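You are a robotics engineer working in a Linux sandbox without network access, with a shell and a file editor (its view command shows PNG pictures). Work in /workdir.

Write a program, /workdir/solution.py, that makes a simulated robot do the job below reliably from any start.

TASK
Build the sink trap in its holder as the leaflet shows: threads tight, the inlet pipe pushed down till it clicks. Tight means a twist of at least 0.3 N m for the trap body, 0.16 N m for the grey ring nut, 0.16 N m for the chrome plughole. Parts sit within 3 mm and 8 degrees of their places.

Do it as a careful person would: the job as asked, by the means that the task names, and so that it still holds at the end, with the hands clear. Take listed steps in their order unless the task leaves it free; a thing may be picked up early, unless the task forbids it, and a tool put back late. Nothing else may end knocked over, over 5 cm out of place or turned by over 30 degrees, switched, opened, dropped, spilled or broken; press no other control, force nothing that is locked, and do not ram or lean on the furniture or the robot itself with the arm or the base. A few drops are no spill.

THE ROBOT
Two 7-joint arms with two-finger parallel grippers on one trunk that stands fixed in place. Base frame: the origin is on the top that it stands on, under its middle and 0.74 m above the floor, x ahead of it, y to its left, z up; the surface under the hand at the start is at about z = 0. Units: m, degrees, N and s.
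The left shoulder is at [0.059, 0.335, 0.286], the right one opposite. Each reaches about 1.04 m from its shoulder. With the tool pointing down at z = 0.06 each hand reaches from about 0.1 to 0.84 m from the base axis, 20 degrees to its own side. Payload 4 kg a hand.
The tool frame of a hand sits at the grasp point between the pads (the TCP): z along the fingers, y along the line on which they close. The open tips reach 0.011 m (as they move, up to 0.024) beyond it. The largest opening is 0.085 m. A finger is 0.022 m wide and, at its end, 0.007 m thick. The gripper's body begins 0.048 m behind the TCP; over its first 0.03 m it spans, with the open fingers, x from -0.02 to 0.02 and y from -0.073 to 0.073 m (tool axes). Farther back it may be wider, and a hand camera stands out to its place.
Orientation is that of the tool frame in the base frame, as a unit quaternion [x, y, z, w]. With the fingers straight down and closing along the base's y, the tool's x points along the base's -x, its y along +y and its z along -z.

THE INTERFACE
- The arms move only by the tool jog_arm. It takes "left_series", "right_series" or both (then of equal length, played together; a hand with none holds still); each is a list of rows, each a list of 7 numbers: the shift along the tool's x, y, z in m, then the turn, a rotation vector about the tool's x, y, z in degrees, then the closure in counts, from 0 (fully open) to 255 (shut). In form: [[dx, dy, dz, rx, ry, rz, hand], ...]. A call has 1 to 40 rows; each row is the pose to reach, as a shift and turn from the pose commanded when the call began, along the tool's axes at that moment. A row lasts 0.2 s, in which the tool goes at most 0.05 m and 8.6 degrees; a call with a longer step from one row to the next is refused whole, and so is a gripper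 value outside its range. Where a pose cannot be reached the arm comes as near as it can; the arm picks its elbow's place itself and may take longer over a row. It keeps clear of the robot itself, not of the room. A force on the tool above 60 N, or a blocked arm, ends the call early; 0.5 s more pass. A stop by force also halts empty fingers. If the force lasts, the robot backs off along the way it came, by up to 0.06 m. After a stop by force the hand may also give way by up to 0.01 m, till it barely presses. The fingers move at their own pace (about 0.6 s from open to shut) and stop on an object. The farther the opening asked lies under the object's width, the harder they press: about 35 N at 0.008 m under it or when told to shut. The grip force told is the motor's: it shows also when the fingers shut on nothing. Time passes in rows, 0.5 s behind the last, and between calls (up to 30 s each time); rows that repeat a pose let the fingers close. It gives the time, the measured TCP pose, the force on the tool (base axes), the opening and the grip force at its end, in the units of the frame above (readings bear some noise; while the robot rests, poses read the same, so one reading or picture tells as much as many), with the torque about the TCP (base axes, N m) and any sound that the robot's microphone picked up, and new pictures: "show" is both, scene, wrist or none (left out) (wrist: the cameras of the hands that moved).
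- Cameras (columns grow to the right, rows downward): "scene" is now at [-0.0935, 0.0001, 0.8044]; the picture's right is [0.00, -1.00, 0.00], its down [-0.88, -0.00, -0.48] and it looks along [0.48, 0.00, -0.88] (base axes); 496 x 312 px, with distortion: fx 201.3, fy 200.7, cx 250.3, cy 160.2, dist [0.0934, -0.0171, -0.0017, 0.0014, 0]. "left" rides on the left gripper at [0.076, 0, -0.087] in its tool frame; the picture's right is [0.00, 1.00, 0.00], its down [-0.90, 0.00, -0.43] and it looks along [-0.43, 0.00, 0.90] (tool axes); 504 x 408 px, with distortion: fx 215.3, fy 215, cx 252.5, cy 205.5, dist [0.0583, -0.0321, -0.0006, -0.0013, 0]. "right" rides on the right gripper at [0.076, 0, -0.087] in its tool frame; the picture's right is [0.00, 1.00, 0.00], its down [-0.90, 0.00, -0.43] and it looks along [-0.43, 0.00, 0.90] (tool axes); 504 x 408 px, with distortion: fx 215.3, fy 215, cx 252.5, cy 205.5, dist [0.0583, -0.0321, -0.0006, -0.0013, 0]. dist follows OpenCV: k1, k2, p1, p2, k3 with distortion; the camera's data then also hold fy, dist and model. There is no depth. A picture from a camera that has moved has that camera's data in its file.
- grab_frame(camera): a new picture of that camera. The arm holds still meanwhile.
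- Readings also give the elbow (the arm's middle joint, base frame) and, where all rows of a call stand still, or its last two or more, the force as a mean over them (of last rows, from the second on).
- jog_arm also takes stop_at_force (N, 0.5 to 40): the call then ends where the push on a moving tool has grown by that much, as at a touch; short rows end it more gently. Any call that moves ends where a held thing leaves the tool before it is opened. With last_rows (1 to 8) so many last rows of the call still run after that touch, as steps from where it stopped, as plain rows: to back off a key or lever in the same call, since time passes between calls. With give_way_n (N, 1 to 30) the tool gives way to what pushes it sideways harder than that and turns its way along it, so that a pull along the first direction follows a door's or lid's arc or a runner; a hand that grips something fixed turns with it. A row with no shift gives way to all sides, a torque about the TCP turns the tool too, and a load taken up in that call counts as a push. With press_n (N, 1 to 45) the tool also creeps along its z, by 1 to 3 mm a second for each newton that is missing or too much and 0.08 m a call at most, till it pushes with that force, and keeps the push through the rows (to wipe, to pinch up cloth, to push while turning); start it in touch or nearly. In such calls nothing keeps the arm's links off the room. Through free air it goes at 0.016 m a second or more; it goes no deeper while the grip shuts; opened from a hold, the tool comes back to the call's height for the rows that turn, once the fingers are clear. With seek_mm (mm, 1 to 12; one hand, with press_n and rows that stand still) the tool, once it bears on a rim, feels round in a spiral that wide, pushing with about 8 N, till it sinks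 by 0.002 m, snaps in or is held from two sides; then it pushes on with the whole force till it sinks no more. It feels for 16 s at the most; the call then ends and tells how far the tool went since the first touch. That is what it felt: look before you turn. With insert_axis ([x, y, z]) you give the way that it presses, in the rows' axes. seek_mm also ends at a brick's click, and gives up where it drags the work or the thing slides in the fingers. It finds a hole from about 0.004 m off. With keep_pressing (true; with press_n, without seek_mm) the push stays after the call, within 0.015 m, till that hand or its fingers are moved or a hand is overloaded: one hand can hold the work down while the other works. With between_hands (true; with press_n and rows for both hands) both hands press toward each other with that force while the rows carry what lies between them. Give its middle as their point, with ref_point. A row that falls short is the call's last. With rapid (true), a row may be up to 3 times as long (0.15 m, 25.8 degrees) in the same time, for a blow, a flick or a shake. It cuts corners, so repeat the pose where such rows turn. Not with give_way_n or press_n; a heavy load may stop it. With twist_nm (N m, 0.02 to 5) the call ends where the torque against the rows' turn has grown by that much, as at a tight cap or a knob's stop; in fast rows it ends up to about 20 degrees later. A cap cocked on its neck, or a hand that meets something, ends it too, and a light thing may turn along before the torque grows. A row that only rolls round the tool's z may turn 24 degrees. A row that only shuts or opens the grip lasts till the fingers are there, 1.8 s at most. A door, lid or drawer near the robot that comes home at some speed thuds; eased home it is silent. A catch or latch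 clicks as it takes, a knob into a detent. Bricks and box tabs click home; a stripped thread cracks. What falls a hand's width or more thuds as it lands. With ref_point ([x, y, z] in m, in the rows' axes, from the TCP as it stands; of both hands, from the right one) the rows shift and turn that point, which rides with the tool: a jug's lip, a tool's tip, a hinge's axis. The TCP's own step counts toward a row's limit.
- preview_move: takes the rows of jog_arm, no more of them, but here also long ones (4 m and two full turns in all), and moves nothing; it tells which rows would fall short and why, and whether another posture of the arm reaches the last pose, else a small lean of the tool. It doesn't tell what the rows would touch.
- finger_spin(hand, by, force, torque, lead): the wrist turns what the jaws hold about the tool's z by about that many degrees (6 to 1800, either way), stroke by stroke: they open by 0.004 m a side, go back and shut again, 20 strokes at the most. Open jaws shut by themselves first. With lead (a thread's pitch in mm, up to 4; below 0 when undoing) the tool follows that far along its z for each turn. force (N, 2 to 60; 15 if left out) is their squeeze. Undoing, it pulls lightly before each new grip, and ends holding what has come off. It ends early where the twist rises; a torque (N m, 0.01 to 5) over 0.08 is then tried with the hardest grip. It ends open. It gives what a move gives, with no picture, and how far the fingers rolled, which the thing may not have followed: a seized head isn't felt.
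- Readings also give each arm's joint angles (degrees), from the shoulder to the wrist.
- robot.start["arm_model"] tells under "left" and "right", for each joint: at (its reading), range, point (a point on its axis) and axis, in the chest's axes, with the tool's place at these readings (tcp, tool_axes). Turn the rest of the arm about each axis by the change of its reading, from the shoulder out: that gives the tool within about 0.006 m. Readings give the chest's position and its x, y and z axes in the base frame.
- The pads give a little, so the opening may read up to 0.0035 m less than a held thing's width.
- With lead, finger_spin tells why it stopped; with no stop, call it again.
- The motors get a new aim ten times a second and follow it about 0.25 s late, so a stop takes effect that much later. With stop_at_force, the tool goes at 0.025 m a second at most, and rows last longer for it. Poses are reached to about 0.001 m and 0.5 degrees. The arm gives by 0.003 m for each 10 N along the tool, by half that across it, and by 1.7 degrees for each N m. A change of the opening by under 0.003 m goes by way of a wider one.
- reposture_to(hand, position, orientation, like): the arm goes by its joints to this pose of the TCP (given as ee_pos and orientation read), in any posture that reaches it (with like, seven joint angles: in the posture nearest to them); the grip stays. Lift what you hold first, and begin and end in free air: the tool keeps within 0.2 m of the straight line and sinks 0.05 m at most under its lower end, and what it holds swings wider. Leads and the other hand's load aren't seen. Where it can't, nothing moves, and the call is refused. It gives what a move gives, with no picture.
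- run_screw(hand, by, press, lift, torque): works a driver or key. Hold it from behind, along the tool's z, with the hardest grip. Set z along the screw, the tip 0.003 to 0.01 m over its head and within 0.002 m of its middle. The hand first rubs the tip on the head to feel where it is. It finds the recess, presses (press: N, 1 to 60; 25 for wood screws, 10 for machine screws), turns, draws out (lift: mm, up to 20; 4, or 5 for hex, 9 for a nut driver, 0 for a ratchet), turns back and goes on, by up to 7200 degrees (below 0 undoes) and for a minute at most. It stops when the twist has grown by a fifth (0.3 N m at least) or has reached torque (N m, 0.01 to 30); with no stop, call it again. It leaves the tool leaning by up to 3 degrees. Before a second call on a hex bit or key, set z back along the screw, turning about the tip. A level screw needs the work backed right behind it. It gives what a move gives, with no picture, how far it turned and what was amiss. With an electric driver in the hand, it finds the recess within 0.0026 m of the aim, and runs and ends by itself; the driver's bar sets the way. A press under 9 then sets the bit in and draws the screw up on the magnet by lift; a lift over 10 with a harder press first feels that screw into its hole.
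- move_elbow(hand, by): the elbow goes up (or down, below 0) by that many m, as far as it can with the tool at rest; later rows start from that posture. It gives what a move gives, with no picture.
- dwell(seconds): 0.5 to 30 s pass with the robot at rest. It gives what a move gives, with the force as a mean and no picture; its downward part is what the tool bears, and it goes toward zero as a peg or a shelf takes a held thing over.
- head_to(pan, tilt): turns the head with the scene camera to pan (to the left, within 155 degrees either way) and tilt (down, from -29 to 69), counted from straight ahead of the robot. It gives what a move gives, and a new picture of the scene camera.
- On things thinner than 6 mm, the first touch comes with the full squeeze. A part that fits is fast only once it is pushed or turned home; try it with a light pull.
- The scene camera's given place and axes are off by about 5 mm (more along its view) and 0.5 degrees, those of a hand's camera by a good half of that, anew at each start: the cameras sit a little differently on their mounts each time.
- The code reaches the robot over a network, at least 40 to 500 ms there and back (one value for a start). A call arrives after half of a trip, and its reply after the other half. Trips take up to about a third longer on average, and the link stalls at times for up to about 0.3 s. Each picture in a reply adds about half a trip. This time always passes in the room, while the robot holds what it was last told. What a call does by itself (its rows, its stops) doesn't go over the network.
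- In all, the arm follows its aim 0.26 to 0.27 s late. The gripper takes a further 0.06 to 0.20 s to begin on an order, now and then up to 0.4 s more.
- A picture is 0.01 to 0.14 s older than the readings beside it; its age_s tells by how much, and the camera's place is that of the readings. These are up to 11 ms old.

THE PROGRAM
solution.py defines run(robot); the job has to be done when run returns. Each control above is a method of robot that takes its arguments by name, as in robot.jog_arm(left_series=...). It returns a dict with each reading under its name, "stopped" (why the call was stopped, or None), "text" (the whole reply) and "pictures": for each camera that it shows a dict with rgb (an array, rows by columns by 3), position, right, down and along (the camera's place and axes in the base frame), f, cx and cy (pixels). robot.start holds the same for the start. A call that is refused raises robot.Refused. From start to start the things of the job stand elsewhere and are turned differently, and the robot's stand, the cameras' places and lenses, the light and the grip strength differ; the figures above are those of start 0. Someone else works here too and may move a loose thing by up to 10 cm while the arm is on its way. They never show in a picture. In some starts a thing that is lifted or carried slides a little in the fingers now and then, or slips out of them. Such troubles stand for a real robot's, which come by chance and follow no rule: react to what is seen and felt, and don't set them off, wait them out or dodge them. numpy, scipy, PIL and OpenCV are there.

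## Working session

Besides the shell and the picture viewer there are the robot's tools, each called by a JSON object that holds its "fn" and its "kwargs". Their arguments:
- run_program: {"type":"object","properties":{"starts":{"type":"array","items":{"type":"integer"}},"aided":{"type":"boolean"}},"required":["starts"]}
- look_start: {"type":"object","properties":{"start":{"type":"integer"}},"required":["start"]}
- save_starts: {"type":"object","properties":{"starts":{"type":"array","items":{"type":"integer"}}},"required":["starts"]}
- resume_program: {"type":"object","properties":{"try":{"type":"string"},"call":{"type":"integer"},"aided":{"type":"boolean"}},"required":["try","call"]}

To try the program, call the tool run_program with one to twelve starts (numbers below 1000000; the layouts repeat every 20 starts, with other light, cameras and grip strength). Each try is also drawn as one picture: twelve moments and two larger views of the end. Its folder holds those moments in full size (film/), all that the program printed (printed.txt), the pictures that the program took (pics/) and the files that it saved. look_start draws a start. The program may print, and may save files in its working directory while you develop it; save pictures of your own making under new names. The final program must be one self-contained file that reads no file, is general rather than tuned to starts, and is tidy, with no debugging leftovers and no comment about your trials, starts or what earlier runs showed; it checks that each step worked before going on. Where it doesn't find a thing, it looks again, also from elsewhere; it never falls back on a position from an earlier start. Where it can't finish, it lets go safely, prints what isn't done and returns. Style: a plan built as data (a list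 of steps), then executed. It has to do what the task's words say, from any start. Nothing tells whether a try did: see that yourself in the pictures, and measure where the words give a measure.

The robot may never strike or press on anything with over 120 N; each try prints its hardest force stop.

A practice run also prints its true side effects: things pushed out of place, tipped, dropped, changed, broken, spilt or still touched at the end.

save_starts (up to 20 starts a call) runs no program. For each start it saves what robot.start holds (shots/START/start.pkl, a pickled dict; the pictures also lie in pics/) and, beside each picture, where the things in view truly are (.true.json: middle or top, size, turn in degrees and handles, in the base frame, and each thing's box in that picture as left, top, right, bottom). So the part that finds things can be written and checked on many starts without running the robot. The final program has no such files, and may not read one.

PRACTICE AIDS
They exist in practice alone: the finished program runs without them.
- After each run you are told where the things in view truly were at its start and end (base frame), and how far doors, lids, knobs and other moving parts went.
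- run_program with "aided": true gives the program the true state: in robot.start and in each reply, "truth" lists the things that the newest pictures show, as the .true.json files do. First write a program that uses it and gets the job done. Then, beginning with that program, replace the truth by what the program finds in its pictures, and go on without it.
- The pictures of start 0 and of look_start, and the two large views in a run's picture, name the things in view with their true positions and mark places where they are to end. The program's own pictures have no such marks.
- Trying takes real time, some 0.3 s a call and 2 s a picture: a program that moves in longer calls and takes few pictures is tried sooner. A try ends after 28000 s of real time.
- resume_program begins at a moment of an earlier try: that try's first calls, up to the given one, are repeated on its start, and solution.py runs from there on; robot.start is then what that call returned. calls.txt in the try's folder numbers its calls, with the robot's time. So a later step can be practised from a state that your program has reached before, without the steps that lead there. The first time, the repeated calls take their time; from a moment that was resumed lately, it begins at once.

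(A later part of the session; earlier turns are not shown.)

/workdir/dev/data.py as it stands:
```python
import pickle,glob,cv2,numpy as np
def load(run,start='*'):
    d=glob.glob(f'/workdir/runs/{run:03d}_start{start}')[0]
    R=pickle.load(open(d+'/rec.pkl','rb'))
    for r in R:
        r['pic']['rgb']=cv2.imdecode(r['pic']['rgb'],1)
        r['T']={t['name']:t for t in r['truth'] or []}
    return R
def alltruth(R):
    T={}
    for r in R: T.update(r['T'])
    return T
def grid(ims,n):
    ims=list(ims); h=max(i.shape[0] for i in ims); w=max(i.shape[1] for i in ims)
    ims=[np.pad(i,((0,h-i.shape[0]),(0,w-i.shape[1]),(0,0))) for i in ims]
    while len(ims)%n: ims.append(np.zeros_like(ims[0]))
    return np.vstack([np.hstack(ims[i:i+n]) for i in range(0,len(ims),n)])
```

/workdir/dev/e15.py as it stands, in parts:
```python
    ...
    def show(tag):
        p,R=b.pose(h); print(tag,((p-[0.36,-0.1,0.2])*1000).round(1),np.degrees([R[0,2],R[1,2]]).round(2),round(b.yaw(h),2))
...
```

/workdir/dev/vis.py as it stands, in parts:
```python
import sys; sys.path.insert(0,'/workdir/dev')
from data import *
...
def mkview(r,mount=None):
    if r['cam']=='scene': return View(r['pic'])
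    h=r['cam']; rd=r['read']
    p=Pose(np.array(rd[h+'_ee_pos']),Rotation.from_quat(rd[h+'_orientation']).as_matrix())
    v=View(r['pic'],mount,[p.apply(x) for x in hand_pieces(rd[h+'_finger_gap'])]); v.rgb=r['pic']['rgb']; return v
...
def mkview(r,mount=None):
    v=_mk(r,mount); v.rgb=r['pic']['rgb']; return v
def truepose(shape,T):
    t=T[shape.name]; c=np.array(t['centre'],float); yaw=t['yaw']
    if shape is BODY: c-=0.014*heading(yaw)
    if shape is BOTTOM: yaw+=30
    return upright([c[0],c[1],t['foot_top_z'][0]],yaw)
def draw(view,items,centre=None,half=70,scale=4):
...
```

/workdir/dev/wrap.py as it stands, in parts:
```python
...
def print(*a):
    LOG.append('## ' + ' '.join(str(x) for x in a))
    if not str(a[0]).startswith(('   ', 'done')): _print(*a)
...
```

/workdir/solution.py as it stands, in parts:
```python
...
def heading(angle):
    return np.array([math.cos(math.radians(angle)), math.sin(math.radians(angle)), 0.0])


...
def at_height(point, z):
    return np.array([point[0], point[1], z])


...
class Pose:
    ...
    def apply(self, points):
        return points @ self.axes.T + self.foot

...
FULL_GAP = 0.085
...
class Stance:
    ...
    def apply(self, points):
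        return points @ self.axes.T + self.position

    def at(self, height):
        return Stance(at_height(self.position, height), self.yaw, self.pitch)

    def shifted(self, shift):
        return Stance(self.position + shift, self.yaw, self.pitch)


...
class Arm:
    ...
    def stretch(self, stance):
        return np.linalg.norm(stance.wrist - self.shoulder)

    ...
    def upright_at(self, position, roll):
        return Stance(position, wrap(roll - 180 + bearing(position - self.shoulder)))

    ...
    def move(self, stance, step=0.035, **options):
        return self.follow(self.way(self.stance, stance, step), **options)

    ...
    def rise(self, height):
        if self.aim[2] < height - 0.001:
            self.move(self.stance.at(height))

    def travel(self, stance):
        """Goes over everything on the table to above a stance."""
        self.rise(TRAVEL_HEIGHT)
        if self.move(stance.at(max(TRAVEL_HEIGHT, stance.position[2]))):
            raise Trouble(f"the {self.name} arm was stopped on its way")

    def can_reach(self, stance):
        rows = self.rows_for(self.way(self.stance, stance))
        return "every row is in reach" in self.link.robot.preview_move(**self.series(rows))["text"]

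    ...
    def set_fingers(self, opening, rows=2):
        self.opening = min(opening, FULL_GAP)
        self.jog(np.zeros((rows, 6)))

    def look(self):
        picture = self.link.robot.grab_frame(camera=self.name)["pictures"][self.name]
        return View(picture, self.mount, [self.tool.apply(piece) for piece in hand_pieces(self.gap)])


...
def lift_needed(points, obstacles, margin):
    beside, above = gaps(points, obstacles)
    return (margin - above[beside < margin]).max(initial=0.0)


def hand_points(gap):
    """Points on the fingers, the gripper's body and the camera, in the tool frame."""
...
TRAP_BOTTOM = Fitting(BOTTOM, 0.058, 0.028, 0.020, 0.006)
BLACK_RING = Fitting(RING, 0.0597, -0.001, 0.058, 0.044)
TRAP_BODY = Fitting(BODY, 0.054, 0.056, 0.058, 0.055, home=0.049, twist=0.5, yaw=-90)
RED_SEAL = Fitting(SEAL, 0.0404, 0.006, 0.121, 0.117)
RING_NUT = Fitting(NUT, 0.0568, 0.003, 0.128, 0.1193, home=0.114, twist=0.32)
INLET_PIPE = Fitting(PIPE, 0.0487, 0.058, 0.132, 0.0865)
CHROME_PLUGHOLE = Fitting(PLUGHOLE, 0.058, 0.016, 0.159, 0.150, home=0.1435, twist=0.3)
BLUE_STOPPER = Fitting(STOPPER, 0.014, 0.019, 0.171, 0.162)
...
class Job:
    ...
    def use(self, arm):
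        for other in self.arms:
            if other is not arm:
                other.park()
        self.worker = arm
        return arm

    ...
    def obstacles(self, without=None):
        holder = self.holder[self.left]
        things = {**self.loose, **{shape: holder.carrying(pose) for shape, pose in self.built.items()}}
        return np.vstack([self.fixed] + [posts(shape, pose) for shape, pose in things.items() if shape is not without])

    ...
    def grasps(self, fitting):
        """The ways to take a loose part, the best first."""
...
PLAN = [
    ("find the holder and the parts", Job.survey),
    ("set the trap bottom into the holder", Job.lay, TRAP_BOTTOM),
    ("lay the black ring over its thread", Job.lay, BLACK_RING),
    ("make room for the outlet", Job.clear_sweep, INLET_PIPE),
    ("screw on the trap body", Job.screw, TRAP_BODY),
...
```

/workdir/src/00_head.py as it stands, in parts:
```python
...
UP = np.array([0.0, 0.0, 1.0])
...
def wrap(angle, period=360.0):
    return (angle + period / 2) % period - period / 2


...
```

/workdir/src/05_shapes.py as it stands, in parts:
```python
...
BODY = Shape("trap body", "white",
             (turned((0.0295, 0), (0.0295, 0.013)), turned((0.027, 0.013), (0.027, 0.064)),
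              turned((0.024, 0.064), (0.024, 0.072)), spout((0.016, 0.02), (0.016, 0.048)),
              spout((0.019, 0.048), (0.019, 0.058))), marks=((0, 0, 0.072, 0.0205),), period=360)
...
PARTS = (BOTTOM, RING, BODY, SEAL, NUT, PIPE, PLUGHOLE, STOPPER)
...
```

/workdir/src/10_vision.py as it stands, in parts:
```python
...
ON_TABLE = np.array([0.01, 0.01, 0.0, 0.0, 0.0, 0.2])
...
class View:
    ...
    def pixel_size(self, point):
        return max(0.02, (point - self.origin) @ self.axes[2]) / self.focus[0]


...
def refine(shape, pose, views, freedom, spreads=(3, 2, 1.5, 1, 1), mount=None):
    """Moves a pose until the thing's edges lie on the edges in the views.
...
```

```bash
cd /workdir; cut -c1-250 runs/025_start20/log.txt | tail -n 45
```

```text
45 survey/measure_holder/look PIC 11
46 survey/measure_holder/use/park/travel/rise/move r t74.1 p[0.3847, -0.0365, 0.3001] y-34.6 z[-0.3 -0. ] F[0.9, -0.1, 0.3] T[0.0, 0.0, -0.02] g0.0852/0.0 J[-1, 44, -87, 84, 44, 92, 63] 
47 survey/measure_holder/use/park/travel/move r t79.1 p[0.2477, -0.6189, 0.3601] y-150.1 z[ 0.4 -0. ] F[-0.2, -0.8, 0.0] T[-0.01, 0.01, 0.01] g0.0852/0.0 J[-116, 35, -101, 91, 34, 95, 46] 
48 survey/measure_holder/use/park r t84.4 p[0.2499, -0.6196, 0.3602] y-149.9 z[0.1 0.1] F[0.0, 0.1, 0.4] T[0.03, 0.0, 0.01] g0.0852/0.0 J[-62, 5, -5, 92, 0, 84, 87] 
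49 survey/measure_holder/travel/move l t89.5 p[0.4581, 0.0911, 0.3061] y45.4 z[0.2 0.2] F[-0.1, 0.0, -0.9] T[-0.01, 0.02, -0.01] g0.0851/0.1 J[7, 26, -38, 78, 16, 81, 90] 
50 survey/measure_holder/travel/move l t90.8 p[0.4119, 0.0001, 0.299] y30.9 z[-0.2 -0.2] F[-0.4, 0.2, -0.9] T[0.0, 0.03, 0.01] g0.0851/0.0 J[19, 30, -41, 76, 19, 82, 90] 
51 survey/measure_holder/move l t92.0 p[0.4142, 0.0028, 0.2015] y30.9 z[-0.3 -0.1] F[0.0, 0.5, -0.3] T[0.0, 0.01, -0.01] g0.0851/0.1 J[19, 35, -39, 87, 23, 66, 87] 
52 survey/measure_holder/set_fingers l t92.8 p[0.4139, 0.0028, 0.2022] y30.9 z[-0.2 -0.2] F[-0.4, 0.0, 0.1] T[0.05, 0.01, 0.01] g0.0851/0.1 J[18, 34, -39, 87, 23, 66, 87] 
53 survey/measure_holder/look PIC 12
54 survey/measure_holder/move l t94.4 p[0.3848, -0.0129, 0.1193] y30.9 z[0. 0.] F[0.8, 0.4, -0.3] T[0.0, 0.02, 0.01] g0.0851/0.0 J[24, 39, -36, 96, 27, 54, 79] 
55 survey/measure_holder/set_fingers l t95.2 p[0.3849, -0.0128, 0.1192] y30.9 z[-0.1 -0. ] F[-0.2, 0.2, 0.2] T[0.0, 0.01, 0.03] g0.0851/0.0 J[24, 39, -36, 96, 27, 54, 79] 
56 survey/measure_holder/look PIC 13
57 survey/measure_holder/move l t98.9 p[0.3565, -0.009, 0.1227] y130.6 z[-0.1 -0.2] F[0.5, 0.3, -0.2] T[0.01, -0.02, -0.02] g0.0851/0.1 J[42, 32, -10, 101, 7, 48, -5] 
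58 survey/measure_holder/set_fingers l t99.7 p[0.3565, -0.009, 0.1228] y130.7 z[-0.1 -0.2] F[0.6, -0.5, 0.1] T[-0.01, -0.04, -0.02] g0.0851/0.1 J[42, 32, -10, 101, 7, 48, -5] 
59 survey/measure_holder/look PIC 14
60 survey/measure_holder/move l t101.1 p[0.3681, -0.0238, 0.1986] y131.1 z[0.  0.1] F[-1.7, 0.2, -0.5] T[-0.04, 0.01, 0.02] g0.0851/0.0 J[42, 28, -10, 91, 6, 62, -5] 
61 survey/measure_holder/set_fingers l t101.9 p[0.3684, -0.0238, 0.1988] y131.1 z[0.2 0.2] F[-0.1, -0.6, -0.4] T[0.01, -0.01, -0.01] g0.0851/0.2 J[42, 28, -10, 91, 6, 62, -5] 
62 survey/measure_holder/look PIC 15
63 survey/measure_holder/move l t105.6 p[0.3374, -0.0629, 0.2007] y-129.0 z[-0.1 -0. ] F[-0.2, 0.6, 0.1] T[0.02, -0.02, -0.01] g0.0851/0.1 J[63, 29, 13, 89, -7, 63, -99] 
64 survey/measure_holder/set_fingers l t106.4 p[0.3376, -0.0626, 0.2005] y-129.1 z[-0.1 -0. ] F[0.0, 0.2, 0.0] T[-0.01, 0.0, 0.03] g0.0851/0.1 J[63, 29, 13, 89, -7, 63, -99] 
65 survey/measure_holder/look PIC 16
66 survey/measure_holder/move l t107.9 p[0.3566, -0.0394, 0.1205] y-129.1 z[-0.2 -0.1] F[-0.1, 0.9, 0.3] T[0.02, 0.03, 0.04] g0.0851/0.1 J[59, 34, 12, 97, -9, 50, -94] 
67 survey/measure_holder/set_fingers l t108.7 p[0.3565, -0.0393, 0.1205] y-129.1 z[-0.1 -0. ] F[-0.4, -0.8, 0.4] T[0.0, 0.03, 0.0] g0.0851/0.2 J[59, 34, 12, 97, -9, 50, -94] 
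68 survey/measure_holder/look PIC 17
## done: find the holder and the parts
69 lay/set_in/pick/approach/travel/rise/move l t116.3 p[0.3579, -0.0397, 0.3003] y-129.1 z[-0.1 -0. ] F[-0.4, -0.4, 0.5] T[-0.01, 0.02, 0.01] g0.0851/0.1 J[60, 23, 14, 78, -6, 79, -97] 
70 lay/set_in/pick/approach/travel/move l t119.1 p[0.4007, 0.1141, 0.2991] y149.8 z[-0.1 -0.1] F[-0.1, -0.5, -0.6] T[0.01, 0.0, 0.0] g0.0851/0.0 J[34, 14, 2, 92, -1, 74, -1] 
71 lay/set_in/pick/approach/can_reach every row is in reach
72 lay/set_in/pick/approach/move l t121.1 p[0.402, 0.1157, 0.0901] y149.9 z[0.2 0.2] F[-0.6, -0.4, 0.2] T[-0.03, -0.02, 0.02] g0.0783/0.1 J[34, 30, 3, 112, -2, 38, 0] 
73 lay/set_in/pick/approach/set_fingers l t121.9 p[0.4019, 0.1158, 0.0901] y149.9 z[0.1 0.1] F[0.0, -0.2, 0.0] T[0.01, 0.02, 0.0] g0.0783/0.0 J[34, 30, 3, 112, -2, 37, 0] 
74 lay/set_in/pick/sight/look PIC 18
75 lay/set_in/pick/settle/move l t123.0 p[0.4006, 0.1147, 0.09] y149.9 z[0.2 0.2] F[0.1, -0.2, 0.6] T[0.0, 0.01, 0.01] g0.0783/0.1 J[34, 30, 3, 112, -2, 37, 0] 
76 lay/set_in/pick/move l t125.4 p[0.4012, 0.1144, 0.0478] y149.9 z[0.1 0.1] F[0.5, 0.2, -0.5] T[0.0, -0.03, -0.01] g0.0783/0.0 J[34, 35, 2, 114, -2, 30, 0] 
77 lay/set_in/pick/sight/look PIC 19
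78 lay/set_in/pick/settle/move l t126.5 p[0.4012, 0.1144, 0.0478] y149.9 z[0.1 0.1] F[0.4, 0.5, 0.4] T[0.03, -0.04, -0.03] g0.0783/0.0 J[34, 35, 2, 114, -2, 30, 0] 
79 lay/set_in/pick/set_fingers l t128.1 p[0.4013, 0.1144, 0.0479] y149.9 z[0.1 0.1] F[0.3, 0.1, 0.4] T[0.0, -0.01, -0.03] g0.0579/33.9 J[34, 35, 2, 114, -2, 30, 0] 
80 lay/set_in/pick/look PIC 20
81 lay/set_in/carry l t131.8 p[0.3686, -0.0306, 0.0761] y129.2 z[-0.2 -0.1] F[0.4, -0.6, -0.5] T[0.0, 0.02, 0.04] g0.0579/33.7 J[47, 38, -3, 99, 2, 43, -1] 
82 lay/set_in/settle/move l t132.6 p[0.3687, -0.0304, 0.0763] y129.3 z[-0.2 -0.2] F[-0.3, 0.1, -0.4] T[0.01, -0.02, 0.0] g0.0579/33.4 J[47, 38, -3, 99, 2, 43, -1] 
83 lay/set_in/look PIC 21
84 lay/set_in/settle/move l t133.7 p[0.3695, -0.0295, 0.071] y129.3 z[-0.2 -0.2] F[-0.1, 0.0, -0.1] T[0.0, 0.02, 0.02] g0.0579/33.6 J[47, 39, -3, 99, 3, 42, -1] 
85 lay/set_in/settle/move l t134.8 p[0.3693, -0.0306, 0.0711] y129.0 z[ 0.2 -0.1] F[0.6, -0.5, -0.5] T[0.0, 0.04, -0.02] g0.0579/33.8 J[47, 39, -3, 99, 3, 42, -1] 
86 lay/set_in/lower/move l t136.9 p[0.3685, -0.0301, 0.0656] y129.0 z[ 0.1 -0. ] F[-0.3, -0.3, -0.6] T[-0.03, 0.02, 0.01] g0.0579/34.3 J[47, 39, -3, 99, 3, 41, -1] stopped in row 7 (left hand): the force on the tool changed by as much as was asked; t
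##    seat trap bottom 0.011699458034248668 [-0.3 -0.3 -0.6]
## stopped because not seated; not done: set the trap bottom into the holder; lay the black ring over its thread; make room for the outlet; screw on the trap body; lay in the red seal; screw on the grey ring nut; push in the inlet pipe till it clicks
```

```bash
cd /workdir; cat > dev/show.py <<'E'
import sys; sys.path.insert(0,'/workdir/dev')
from vis import *
run,s=int(sys.argv[1]),sys.argv[2]; R=load(run,s); idx=[int(x) for x in sys.argv[3:]]
ims=[]
for i in idx:
    im=R[i]['pic']['rgb'][:,:,::-1].copy(); cv2.putText(im,f"{i} {R[i]['tag'][-30:]}",(3,14),0,0.5,(0,0,255),1); ims.append(im)
cv2.imwrite('/workdir/pics/show.png',grid(ims,min(3,len(ims))))
E
python3 dev/show.py 25 20 18 19 20 21
```

```text
(no output)
```

View /workdir/pics/show.png

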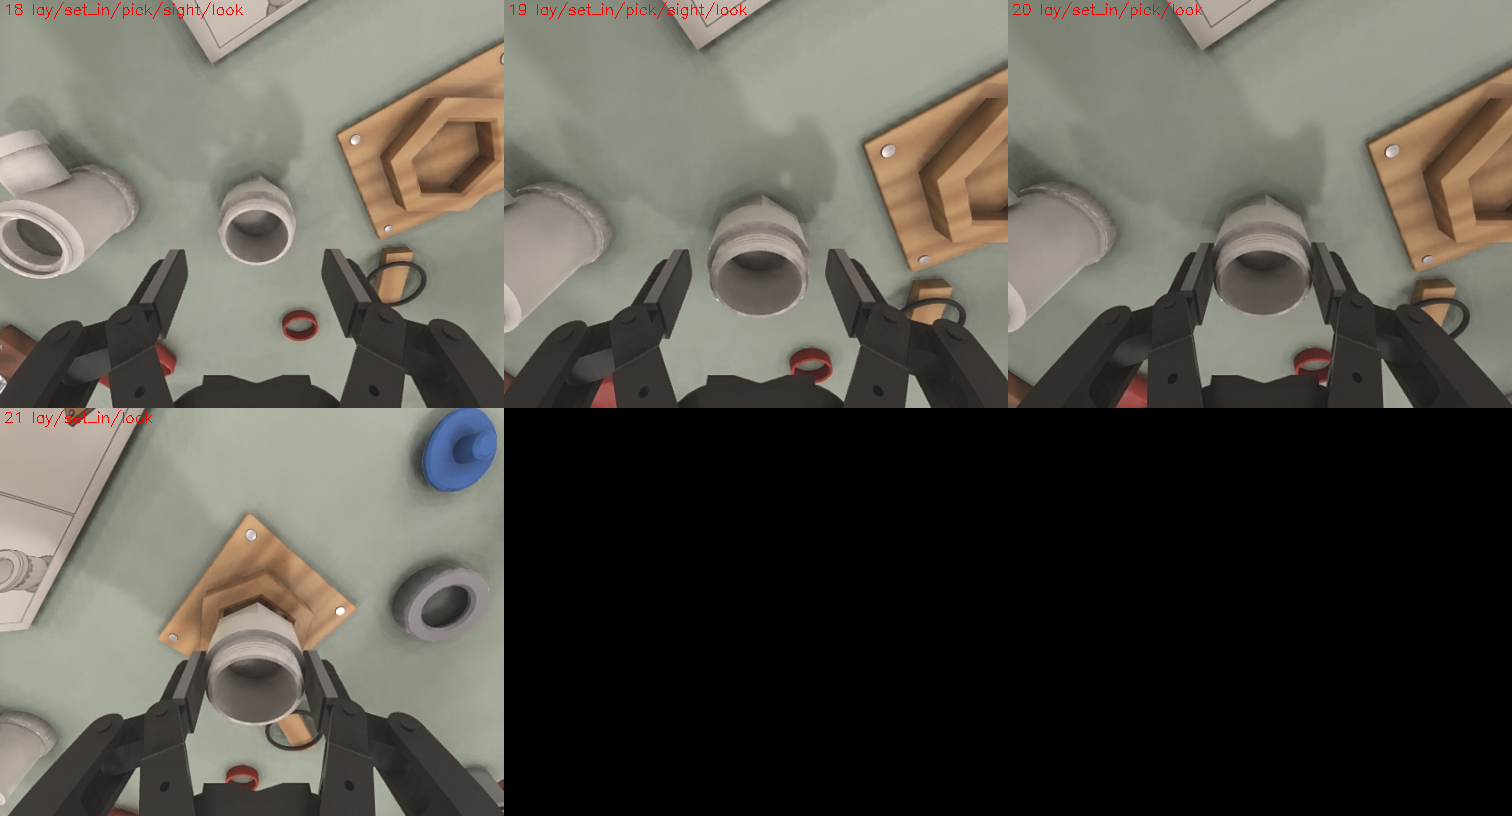

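```bash
cd /workdir; cat > dev/zoom.py <<'E'
import sys; sys.path.insert(0,'/workdir/dev')
from vis import *
def shp(name): return next(s for s in PARTS if s.name==name)
def zoom(R,i,shape=None,half=75,scale=4,fit=True,overlay=True):
    r=R[i]; v=mkview(r,r['mount']); shape=shape or shp(r['part']); tp=truepose(shape,r['T'])
    p=refine(shape,tp,[v],ON_TABLE*[1,1,1,1,1,shape.period>0],(2,1.5,1,1)) if fit else tp
    print(i,r['tag'],shape.name,((p.foot-tp.foot)*1000).round(1),round(wrap(p.yaw-tp.yaw),1),round(p.score,2))
    return draw(v,[(shape,p)] if overlay else [],tp.foot+UP*shape.height*0.5,half,scale)
if __name__=='__main__':
    R=load(int(sys.argv[1]),sys.argv[2]); idx=[int(x) for x in sys.argv[3:]]
    cv2.imwrite('/workdir/pics/show.png',grid([zoom(R,i,half=70,scale=4,overlay=o) for o in (False,True) for i in idx],len(idx)))
E
python3 dev/zoom.py 25 20 18 19 21
```

```text
18 lay/set_in/pick/sight/look trap bottom [ 0.2 -0.2  0. ] 2.3 0.83
19 lay/set_in/pick/sight/look trap bottom [-0.2 -0.3  0. ] 0.0 0.54
21 lay/set_in/look trap bottom [ 0. -0.  0.] -3.2 0.6
18 lay/set_in/pick/sight/look trap bottom [ 0.2 -0.2  0. ] 2.3 0.83
19 lay/set_in/pick/sight/look trap bottom [-0.2 -0.3  0. ] 0.0 0.54
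21 lay/set_in/look trap bottom [ 0. -0.  0.] -3.2 0.6
```

View /workdir/pics/show.png

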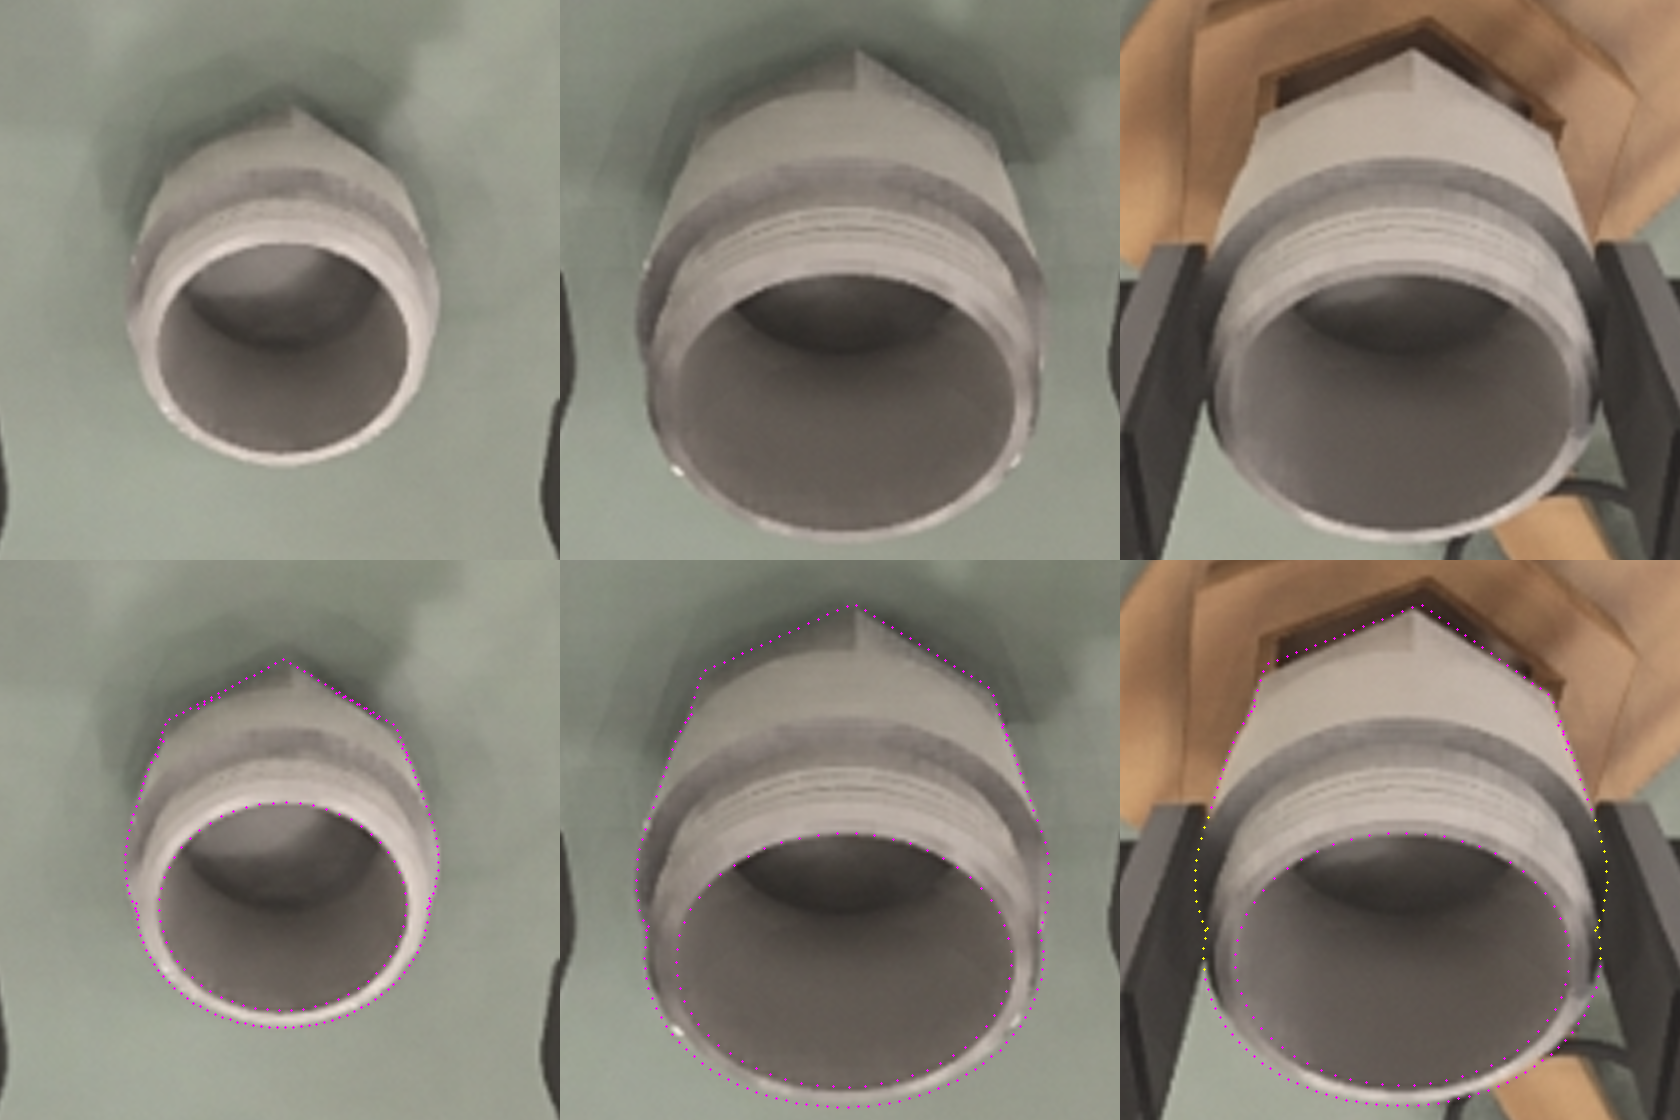

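```bash
cd /workdir; cat > dev/c1.py <<'E'
def closeups(self, fitting):
    shape=fitting.shape
    arm,st=self.grasps(fitting)[0]
    foot=self.loose[shape].foot
    self.use(arm); arm.opening=FULL_GAP; first=True
    for roll,pitch,back in ((-100,0,0),(-30,30,0.01),(30,0,0.0),(100,0,0.03),(0,45,0.02)):
        s=arm.upright_at(at_height(foot,foot[2]+shape.height+0.025),roll); s.pitch=pitch
        s=s.shifted(-back*heading(s.yaw)*(1 if pitch else -1))
        if pitch: s=s.shifted(UP*0.03)
        s=s.shifted(UP*lift_needed(s.apply(hand_points(FULL_GAP)),self.obstacles(),0.012))
        if arm.stretch(s)<0.25 or arm.stretch(s)>0.72: continue
        if first: arm.travel(s); first=False
        else: arm.rise(0.17); arm.move(s.at(0.17))
        if not arm.can_reach(s): continue
        arm.move(s); arm.set_fingers(FULL_GAP,1); arm.look()
PLAN[1:]=[("x",closeups,f) for f in (TRAP_BOTTOM,BLACK_RING,TRAP_BODY,RED_SEAL,RING_NUT,INLET_PIPE,CHROME_PLUGHOLE,BLUE_STOPPER)]
E
cat src/*.py dev/c1.py dev/wrap.py > solution.py
```

```text
(no output)
```

{"fn": "run_program", "kwargs": {"starts": [21,22,30], "aided": true}}

```text
start 21: the program ran to its end; ended at 437 s after 315 calls; force stops 0; side effects: none; picture: runs/026_start21/film.png
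truly, at the start (base frame, m): trap bottom middle [0.351, 0.223, 0.026], turned -49.0 degrees; black sealing ring middle [0.265, 0.072, 0.012], turned -108.0 degrees; red seal middle [0.474, 0.116, 0.006], turned -98.0 degrees; blue stopper middle [0.248, -0.192, 0.014], turned -118.0 degrees; trap body middle [0.159, 0.05, 0.036], turned 106.0 degrees; grey ring nut middle [0.196, -0.072, 0.009], turned 122.0 degrees; inlet pipe middle [0.322, -0.177, 0.036], turned 168.0 degrees; chrome plughole middle [0.473, -0.135, 0.014], turned -149.0 degrees; trap leaflet middle [0.631, -0.05, 0.133], turned -91.0 degrees; cross handle middle [0.368, 0.54, 0.142], turned -90.0 degrees; red scrap tray middle [0.298, 0.36, 0.009], turned -90.0 degrees; brass tap head middle [0.368, 0.54, 0.111], turned -90.0 degrees; tap leaflet middle [0.631, 0.52, 0.133], turned -90.0 degrees; seal rest middle [0.265, 0.072, 0.005], turned -108.0 degrees
truly, at the end (base frame, m): trap bottom middle [0.351, 0.223, 0.026], turned -49.0 degrees; black sealing ring middle [0.265, 0.072, 0.012], turned -108.0 degrees; red seal middle [0.474, 0.116, 0.006], turned -98.0 degrees; blue stopper middle [0.248, -0.192, 0.014], turned -118.0 degrees; trap body middle [0.159, 0.05, 0.036], turned 106.0 degrees; grey ring nut middle [0.196, -0.072, 0.009], turned 122.0 degrees; inlet pipe middle [0.322, -0.177, 0.036], turned 168.0 degrees; chrome plughole middle [0.473, -0.135, 0.014], turned -149.0 degrees; cross handle middle [0.368, 0.54, 0.142], turned -90.0 degrees; brass tap head middle [0.368, 0.54, 0.111], turned -90.0 degrees; dark peg middle [0.258, -0.618, 0.065], turned -90.0 degrees; pale dowel middle [0.208, -0.618, 0.049], turned -90.0 degrees; pale dowel middle [0.258, -0.568, 0.049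], turned -90.0 degrees; pale dowel middle [0.208, -0.568, 0.049], turned -90.0 degrees; pale dowel middle [0.158, -0.618, 0.049], turned -90.0 degrees; pale dowel middle [0.158, -0.568, 0.049], turned -90.0 degrees

start 22: the program ran to its end; ended at 496 s after 287 calls; force stops 0; side effects: none; picture: runs/026_start22/film.png
truly, at the start (base frame, m): trap bottom middle [0.24, -0.005, 0.026], turned -61.0 degrees; black sealing ring middle [0.307, 0.116, 0.012], turned -113.0 degrees; red seal middle [0.251, 0.25, 0.006], turned 127.0 degrees; blue stopper middle [0.169, -0.222, 0.014], turned -20.0 degrees; trap body middle [0.462, 0.202, 0.036], turned 130.0 degrees; grey ring nut middle [0.437, 0.079, 0.009], turned -72.0 degrees; inlet pipe middle [0.421, -0.195, 0.036], turned 72.0 degrees; chrome plughole middle [0.306, -0.138, 0.014], turned 151.0 degrees; cross handle middle [0.368, 0.54, 0.142], turned -90.0 degrees; trap leaflet middle [0.631, -0.044, 0.133], turned -90.0 degrees; brass tap head middle [0.368, 0.54, 0.111], turned -90.0 degrees; red scrap tray middle [0.298, 0.36, 0.009], turned -90.0 degrees; tap leaflet middle [0.631, 0.52, 0.133], turned -90.0 degrees; seal rest middle [0.307, 0.116, 0.005], turned -113.0 degrees
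truly, at the end (base frame, m): trap bottom middle [0.24, -0.005, 0.026], turned -61.0 degrees; black sealing ring middle [0.307, 0.116, 0.012], turned -113.0 degrees; red seal middle [0.251, 0.25, 0.006], turned 127.0 degrees; blue stopper middle [0.169, -0.222, 0.014], turned -20.0 degrees; trap body middle [0.462, 0.202, 0.036], turned 130.0 degrees; grey ring nut middle [0.437, 0.079, 0.009], turned -72.0 degrees; inlet pipe middle [0.421, -0.195, 0.036], turned 72.0 degrees; chrome plughole middle [0.306, -0.138, 0.014], turned 151.0 degrees; dark peg middle [0.258, -0.618, 0.065], turned -90.0 degrees; pale dowel middle [0.208, -0.618, 0.049], turned -90.0 degrees; pale dowel middle [0.258, -0.568, 0.049], turned -90.0 degrees; pale dowel middle [0.208, -0.568, 0.049], turned -90.0 degrees; pale dowel middle [0.158, -0.618, 0.049], turned -90.0 degrees; pale dowel middle [0.158, -0.568, 0.049], turned -90.0 degrees; dowel block middle [0.208, -0.593, 0.013], turned -90.0 degrees; rack foot middle [0.31, -0.685, 0.02], turned -90.0 degrees
stopped because row 1 steps farther than a row can; nothing moved; not done: x

start 30: the program ran to its end; ended at 415 s after 311 calls; force stops 0; side effects: none; picture: runs/026_start30/film.png
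truly, at the start (base frame, m): trap bottom middle [0.409, 0.196, 0.026], turned -72.0 degrees; black sealing ring middle [0.221, 0.026, 0.012], turned -100.0 degrees; red seal middle [0.306, 0.052, 0.006], turned -79.0 degrees; blue stopper middle [0.357, -0.225, 0.014], turned 70.0 degrees; trap body middle [0.304, 0.17, 0.036], turned 99.0 degrees; grey ring nut middle [0.288, -0.299, 0.009], turned -88.0 degrees; inlet pipe middle [0.247, -0.059, 0.036], turned -146.0 degrees; chrome plughole middle [0.375, -0.334, 0.014], turned 150.0 degrees; cross handle middle [0.368, 0.49, 0.142], turned -90.0 degrees; trap leaflet middle [0.611, -0.176, 0.133], turned -88.0 degrees; brass tap head middle [0.368, 0.49, 0.111], turned -90.0 degrees; red scrap tray middle [0.298, 0.31, 0.009], turned -90.0 degrees; tap leaflet middle [0.632, 0.47, 0.133], turned -90.0 degrees; seal rest middle [0.221, 0.026, 0.005], turned -100.0 degrees
truly, at the end (base frame, m): trap bottom middle [0.409, 0.196, 0.026], turned -72.0 degrees; black sealing ring middle [0.221, 0.026, 0.012], turned -100.0 degrees; red seal middle [0.306, 0.052, 0.006], turned -79.0 degrees; blue stopper middle [0.357, -0.225, 0.014], turned 70.0 degrees; trap body middle [0.304, 0.17, 0.036], turned 99.0 degrees; grey ring nut middle [0.288, -0.299, 0.009], turned -88.0 degrees; inlet pipe middle [0.247, -0.059, 0.036], turned -146.0 degrees; chrome plughole middle [0.375, -0.334, 0.014], turned 150.0 degrees; cross handle middle [0.368, 0.49, 0.142], turned -90.0 degrees; dark peg middle [0.258, -0.668, 0.065], turned -90.0 degrees; brass tap head middle [0.368, 0.49, 0.111], turned -90.0 degrees; pale dowel middle [0.258, -0.618, 0.049], turned -90.0 degrees; pale dowel middle [0.208, -0.618, 0.049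], turned -90.0 degrees; pale dowel middle [0.208, -0.668, 0.049], turned -90.0 degrees; pale dowel middle [0.158, -0.618, 0.049], turned -90.0 degrees; pale dowel middle [0.158, -0.668, 0.049], turned -90.0 degrees
```

```bash
cd /workdir; cut -c1-230 runs/026_start22/log.txt | tail -n 12; cat > dev/prof.py <<'E'
import sys; sys.path.insert(0,'/workdir/dev')
from vis import *
def shp(name): return next(s for s in PARTS if s.name==name)
RUNS=[load(26,s) for s in (21,22,30)]
def sets(shape):
    out=[]
    for R in RUNS:
        rs=[r for r in R if r['part']==shape.name]
        if not rs: continue
        V=[mkview(r,r['mount']) for r in rs]; tp=truepose(shape,alltruth(R))
        out.append((V,tp))
    return out
if __name__=='__main__':
    shape=PARTS[int(sys.argv[1])]; ims=[]
    for V,tp in sets(shape)[::2]:
        p=refine(shape,tp,V,ON_TABLE*[1,1,1,1,1,shape.period>0],(2,1.5,1,1))
        print(((p.foot-tp.foot)*1000).round(1),round(wrap(p.yaw-tp.yaw),1),round(p.score,2))
        for k in (1,2,4):
            v=V[min(k,len(V)-1)]; c=p.foot+UP*shape.height/2; h=(max(shape.radius,shape.height/2)+(0.03 if shape is BODY else 0.008))/v.pixel_size(c)
            ims.append(draw(v,[(shape,p)] if len(sys.argv)>2 else [],c,h,260/h))
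    cv2.imwrite('/workdir/pics/show.png',grid(ims,3))
E
python3 dev/prof.py 0
```

```text
276 closeups/travel/move l t484.1 p[0.1701, -0.2232, 0.2996] y1.3 z[-0.2 -0. ] F[0.1, 0.2, 0.2] T[0.01, 0.0, 0.01] g0.0851/0.0 J[60, 43, -45, 55, 28, 91, 83] 
277 closeups/can_reach every row is in reach
278 closeups/move l t487.0 p[0.1689, -0.22, 0.0524] y1.4 z[-0.2  0.1] F[-0.4, 0.0, 0.4] T[0.03, -0.03, 0.0] g0.0851/0.1 J[59, 56, -39, 79, 38, 58, 74] 
279 closeups/set_fingers l t488.2 p[0.169, -0.2199, 0.0528] y1.4 z[-0.2  0.1] F[0.3, 0.0, -1.0] T[-0.02, 0.01, 0.02] g0.0851/0.1 J[59, 56, -39, 79, 38, 58, 74] 
280 closeups/look PIC 50
281 closeups/rise/move l t490.6 p[0.169, -0.2202, 0.1705] y1.3 z[-0.2 -0. ] F[-0.4, 0.5, -0.7] T[0.0, -0.01, 0.02] g0.0851/0.0 J[58, 48, -43, 72, 32, 72, 78] 
282 closeups/move l t492.1 p[0.1688, -0.2224, 0.1709] y9.8 z[3.7 0.8] F[0.1, 0.1, 0.1] T[-0.01, -0.01, 0.01] g0.0851/0.0 J[62, 47, -39, 72, 33, 73, 68] left hand out of reach, approached as far as the arm can: row 2 (row 2: the ar
283 closeups/can_reach left hand would fall short: row 1, 2, 3, 4, 5, 6, 7, 8, 9 (row 1: the arm would meet the other arm; short by 0.01 m and 7.0 degrees; no clear posture reaches the last pose from here; it does with the 
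284 closeups/move l t493.6 p[0.169, -0.2223, 0.1705] y10.7 z[3.7 0.9] F[0.2, -0.5, -0.3] T[0.0, 0.03, 0.01] g0.0851/0.1 J[62, 47, -39, 71, 32, 73, 68] left hand out of reach, approached as far as the arm can: row 1 (row 1: the arm
285 closeups/can_reach left hand would fall short: row 1, 2, 3, 4, 5, 6, 7, 8, 9, 10, 11, 12, 13, 14, 15, 16, 17 (row 1: the arm would meet the other arm; short by 0.007 m and 7.0 degrees; another posture of the arm reaches
286 closeups/move l t495.1 p[0.1691, -0.2223, 0.1704] y10.7 z[3.7 0.9] F[-0.2, 0.0, -0.3] T[-0.02, 0.02, 0.0] g0.0851/0.1 J[62, 47, -39, 72, 32, 73, 68] left hand out of reach, approached as far as the arm can: row 1 (row 1: the a
## stopped because row 1 steps farther than a row can; nothing moved; not done: x
[-0.4 -0.5  0. ] 0.1 0.73
[ 0.3 -0.1  0. ] -0.0 0.72
```

View /workdir/pics/show.png

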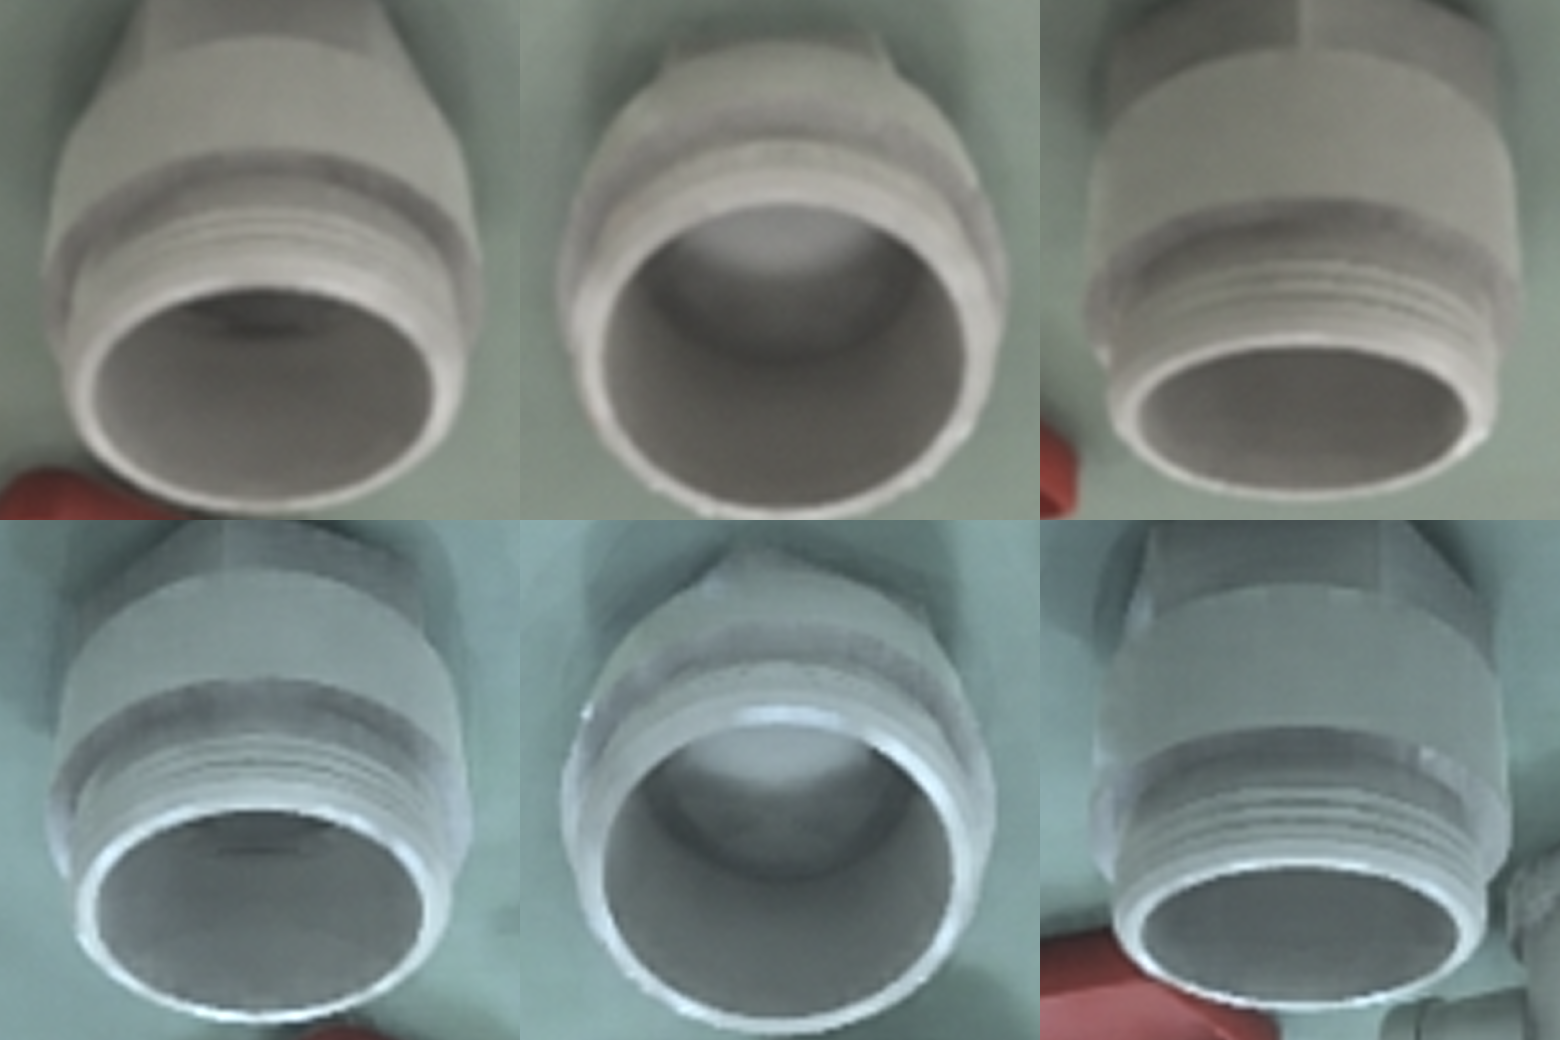

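```bash
cd /workdir; cat > dev/prof2.py <<'E'
from prof import *
ims=[]
for i in [int(x) for x in sys.argv[2:]]:
    shape=PARTS[i]
    V,tp=sets(shape)[0]
    p=refine(shape,tp,V,ON_TABLE*[1,1,1,1,1,shape.period>0],(2,1.5,1,1))
    print(shape.name,((p.foot-tp.foot)*1000).round(1),round(wrap(p.yaw-tp.yaw),1),round(p.score,2))
    for k in (0,1,2,4):
        v=V[min(k,len(V)-1)]; c=p.foot+UP*shape.height*0.55; h=(max(shape.radius,shape.height/2)+(0.03 if shape is BODY else 0.014))/v.pixel_size(c)
        ims.append(draw(v,[(shape,p)] if sys.argv[1]=='o' else [],c,h,200/h))
cv2.imwrite('/workdir/pics/show.png',grid(ims,4))
E
cd dev; python3 prof2.py o 2 4 5
```

```text
trap body [0.2 0.3 0. ] 0.4 0.7
grey ring nut [-0.6 -0.5  0. ] 0.0 0.44
inlet pipe [-0.2  0.4  0. ] 0.0 0.68
```

View /workdir/pics/show.png

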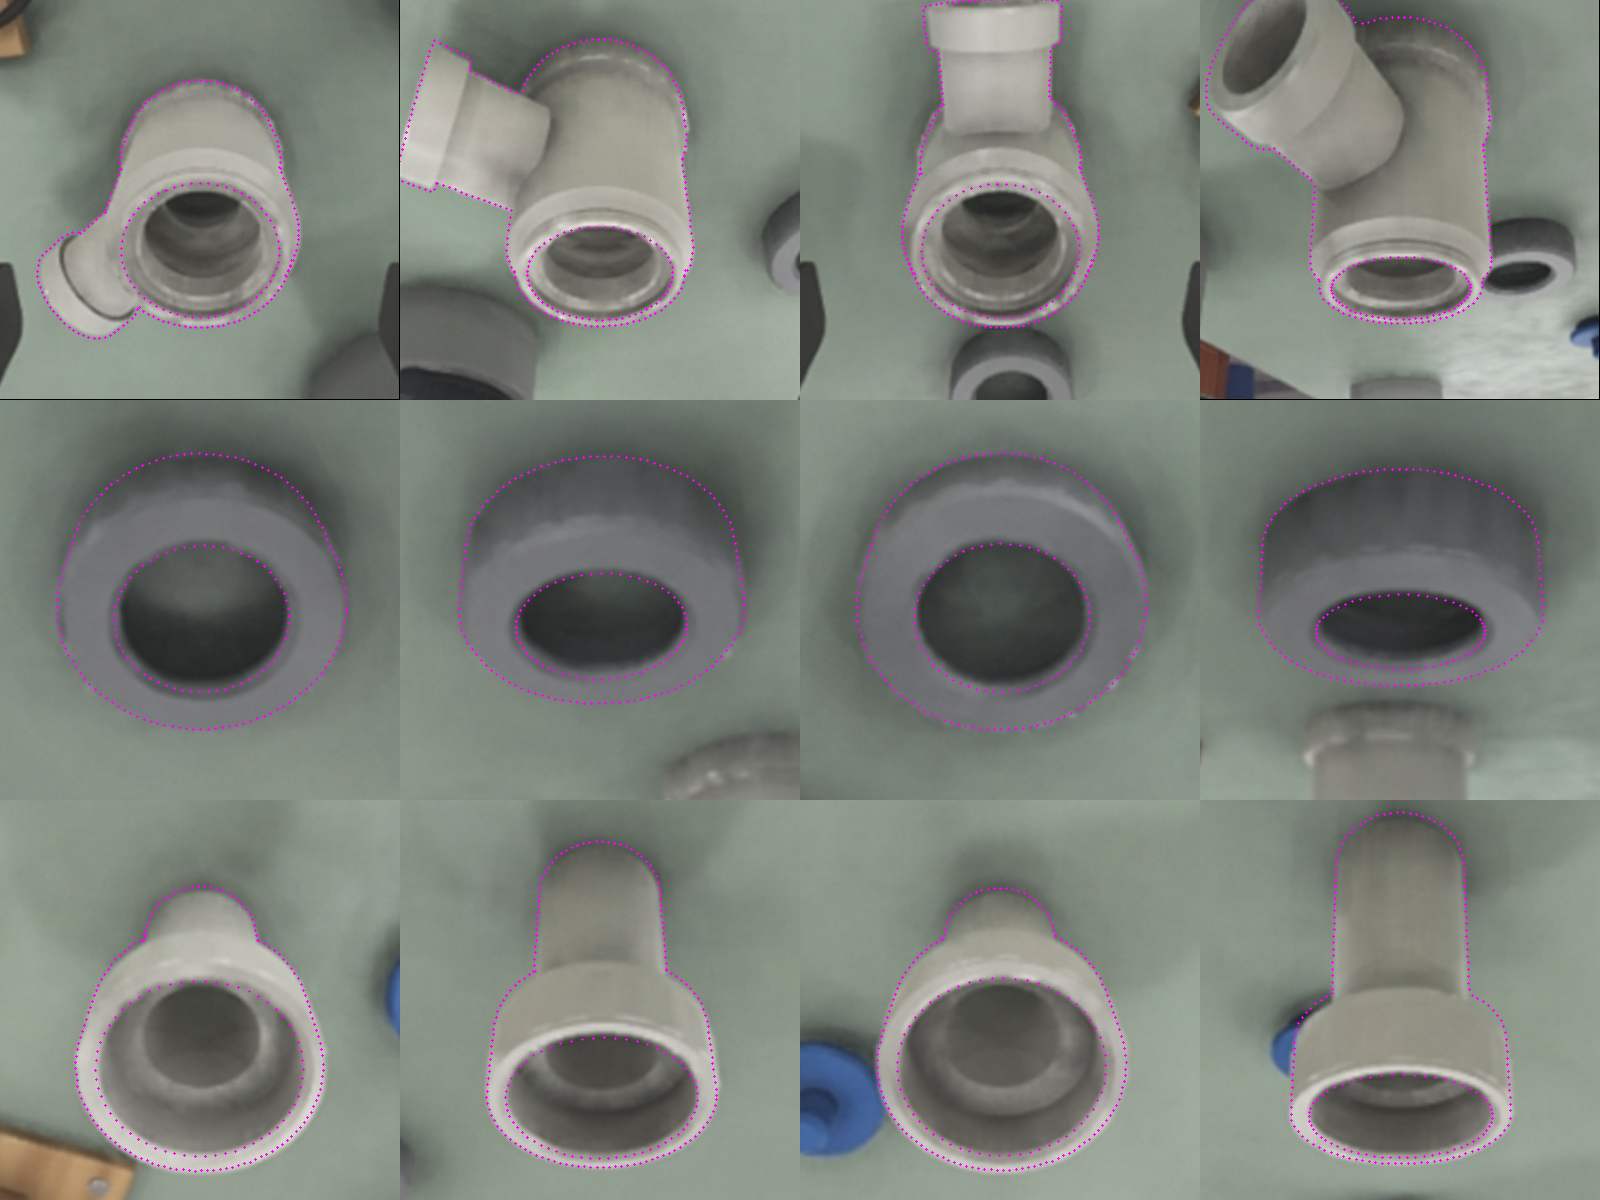

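```bash
cd /workdir/dev; python3 prof2.py o 1 3 6 7
```

```text
black sealing ring [-0.6 -0.4  0. ] 0.0 0.76
red seal [0.3 0.1 0. ] 0.0 0.82
chrome plughole [-0.   0.8  0. ] 0.0 0.64
blue stopper [ 0.2 -0.8  0. ] 0.0 0.69
```

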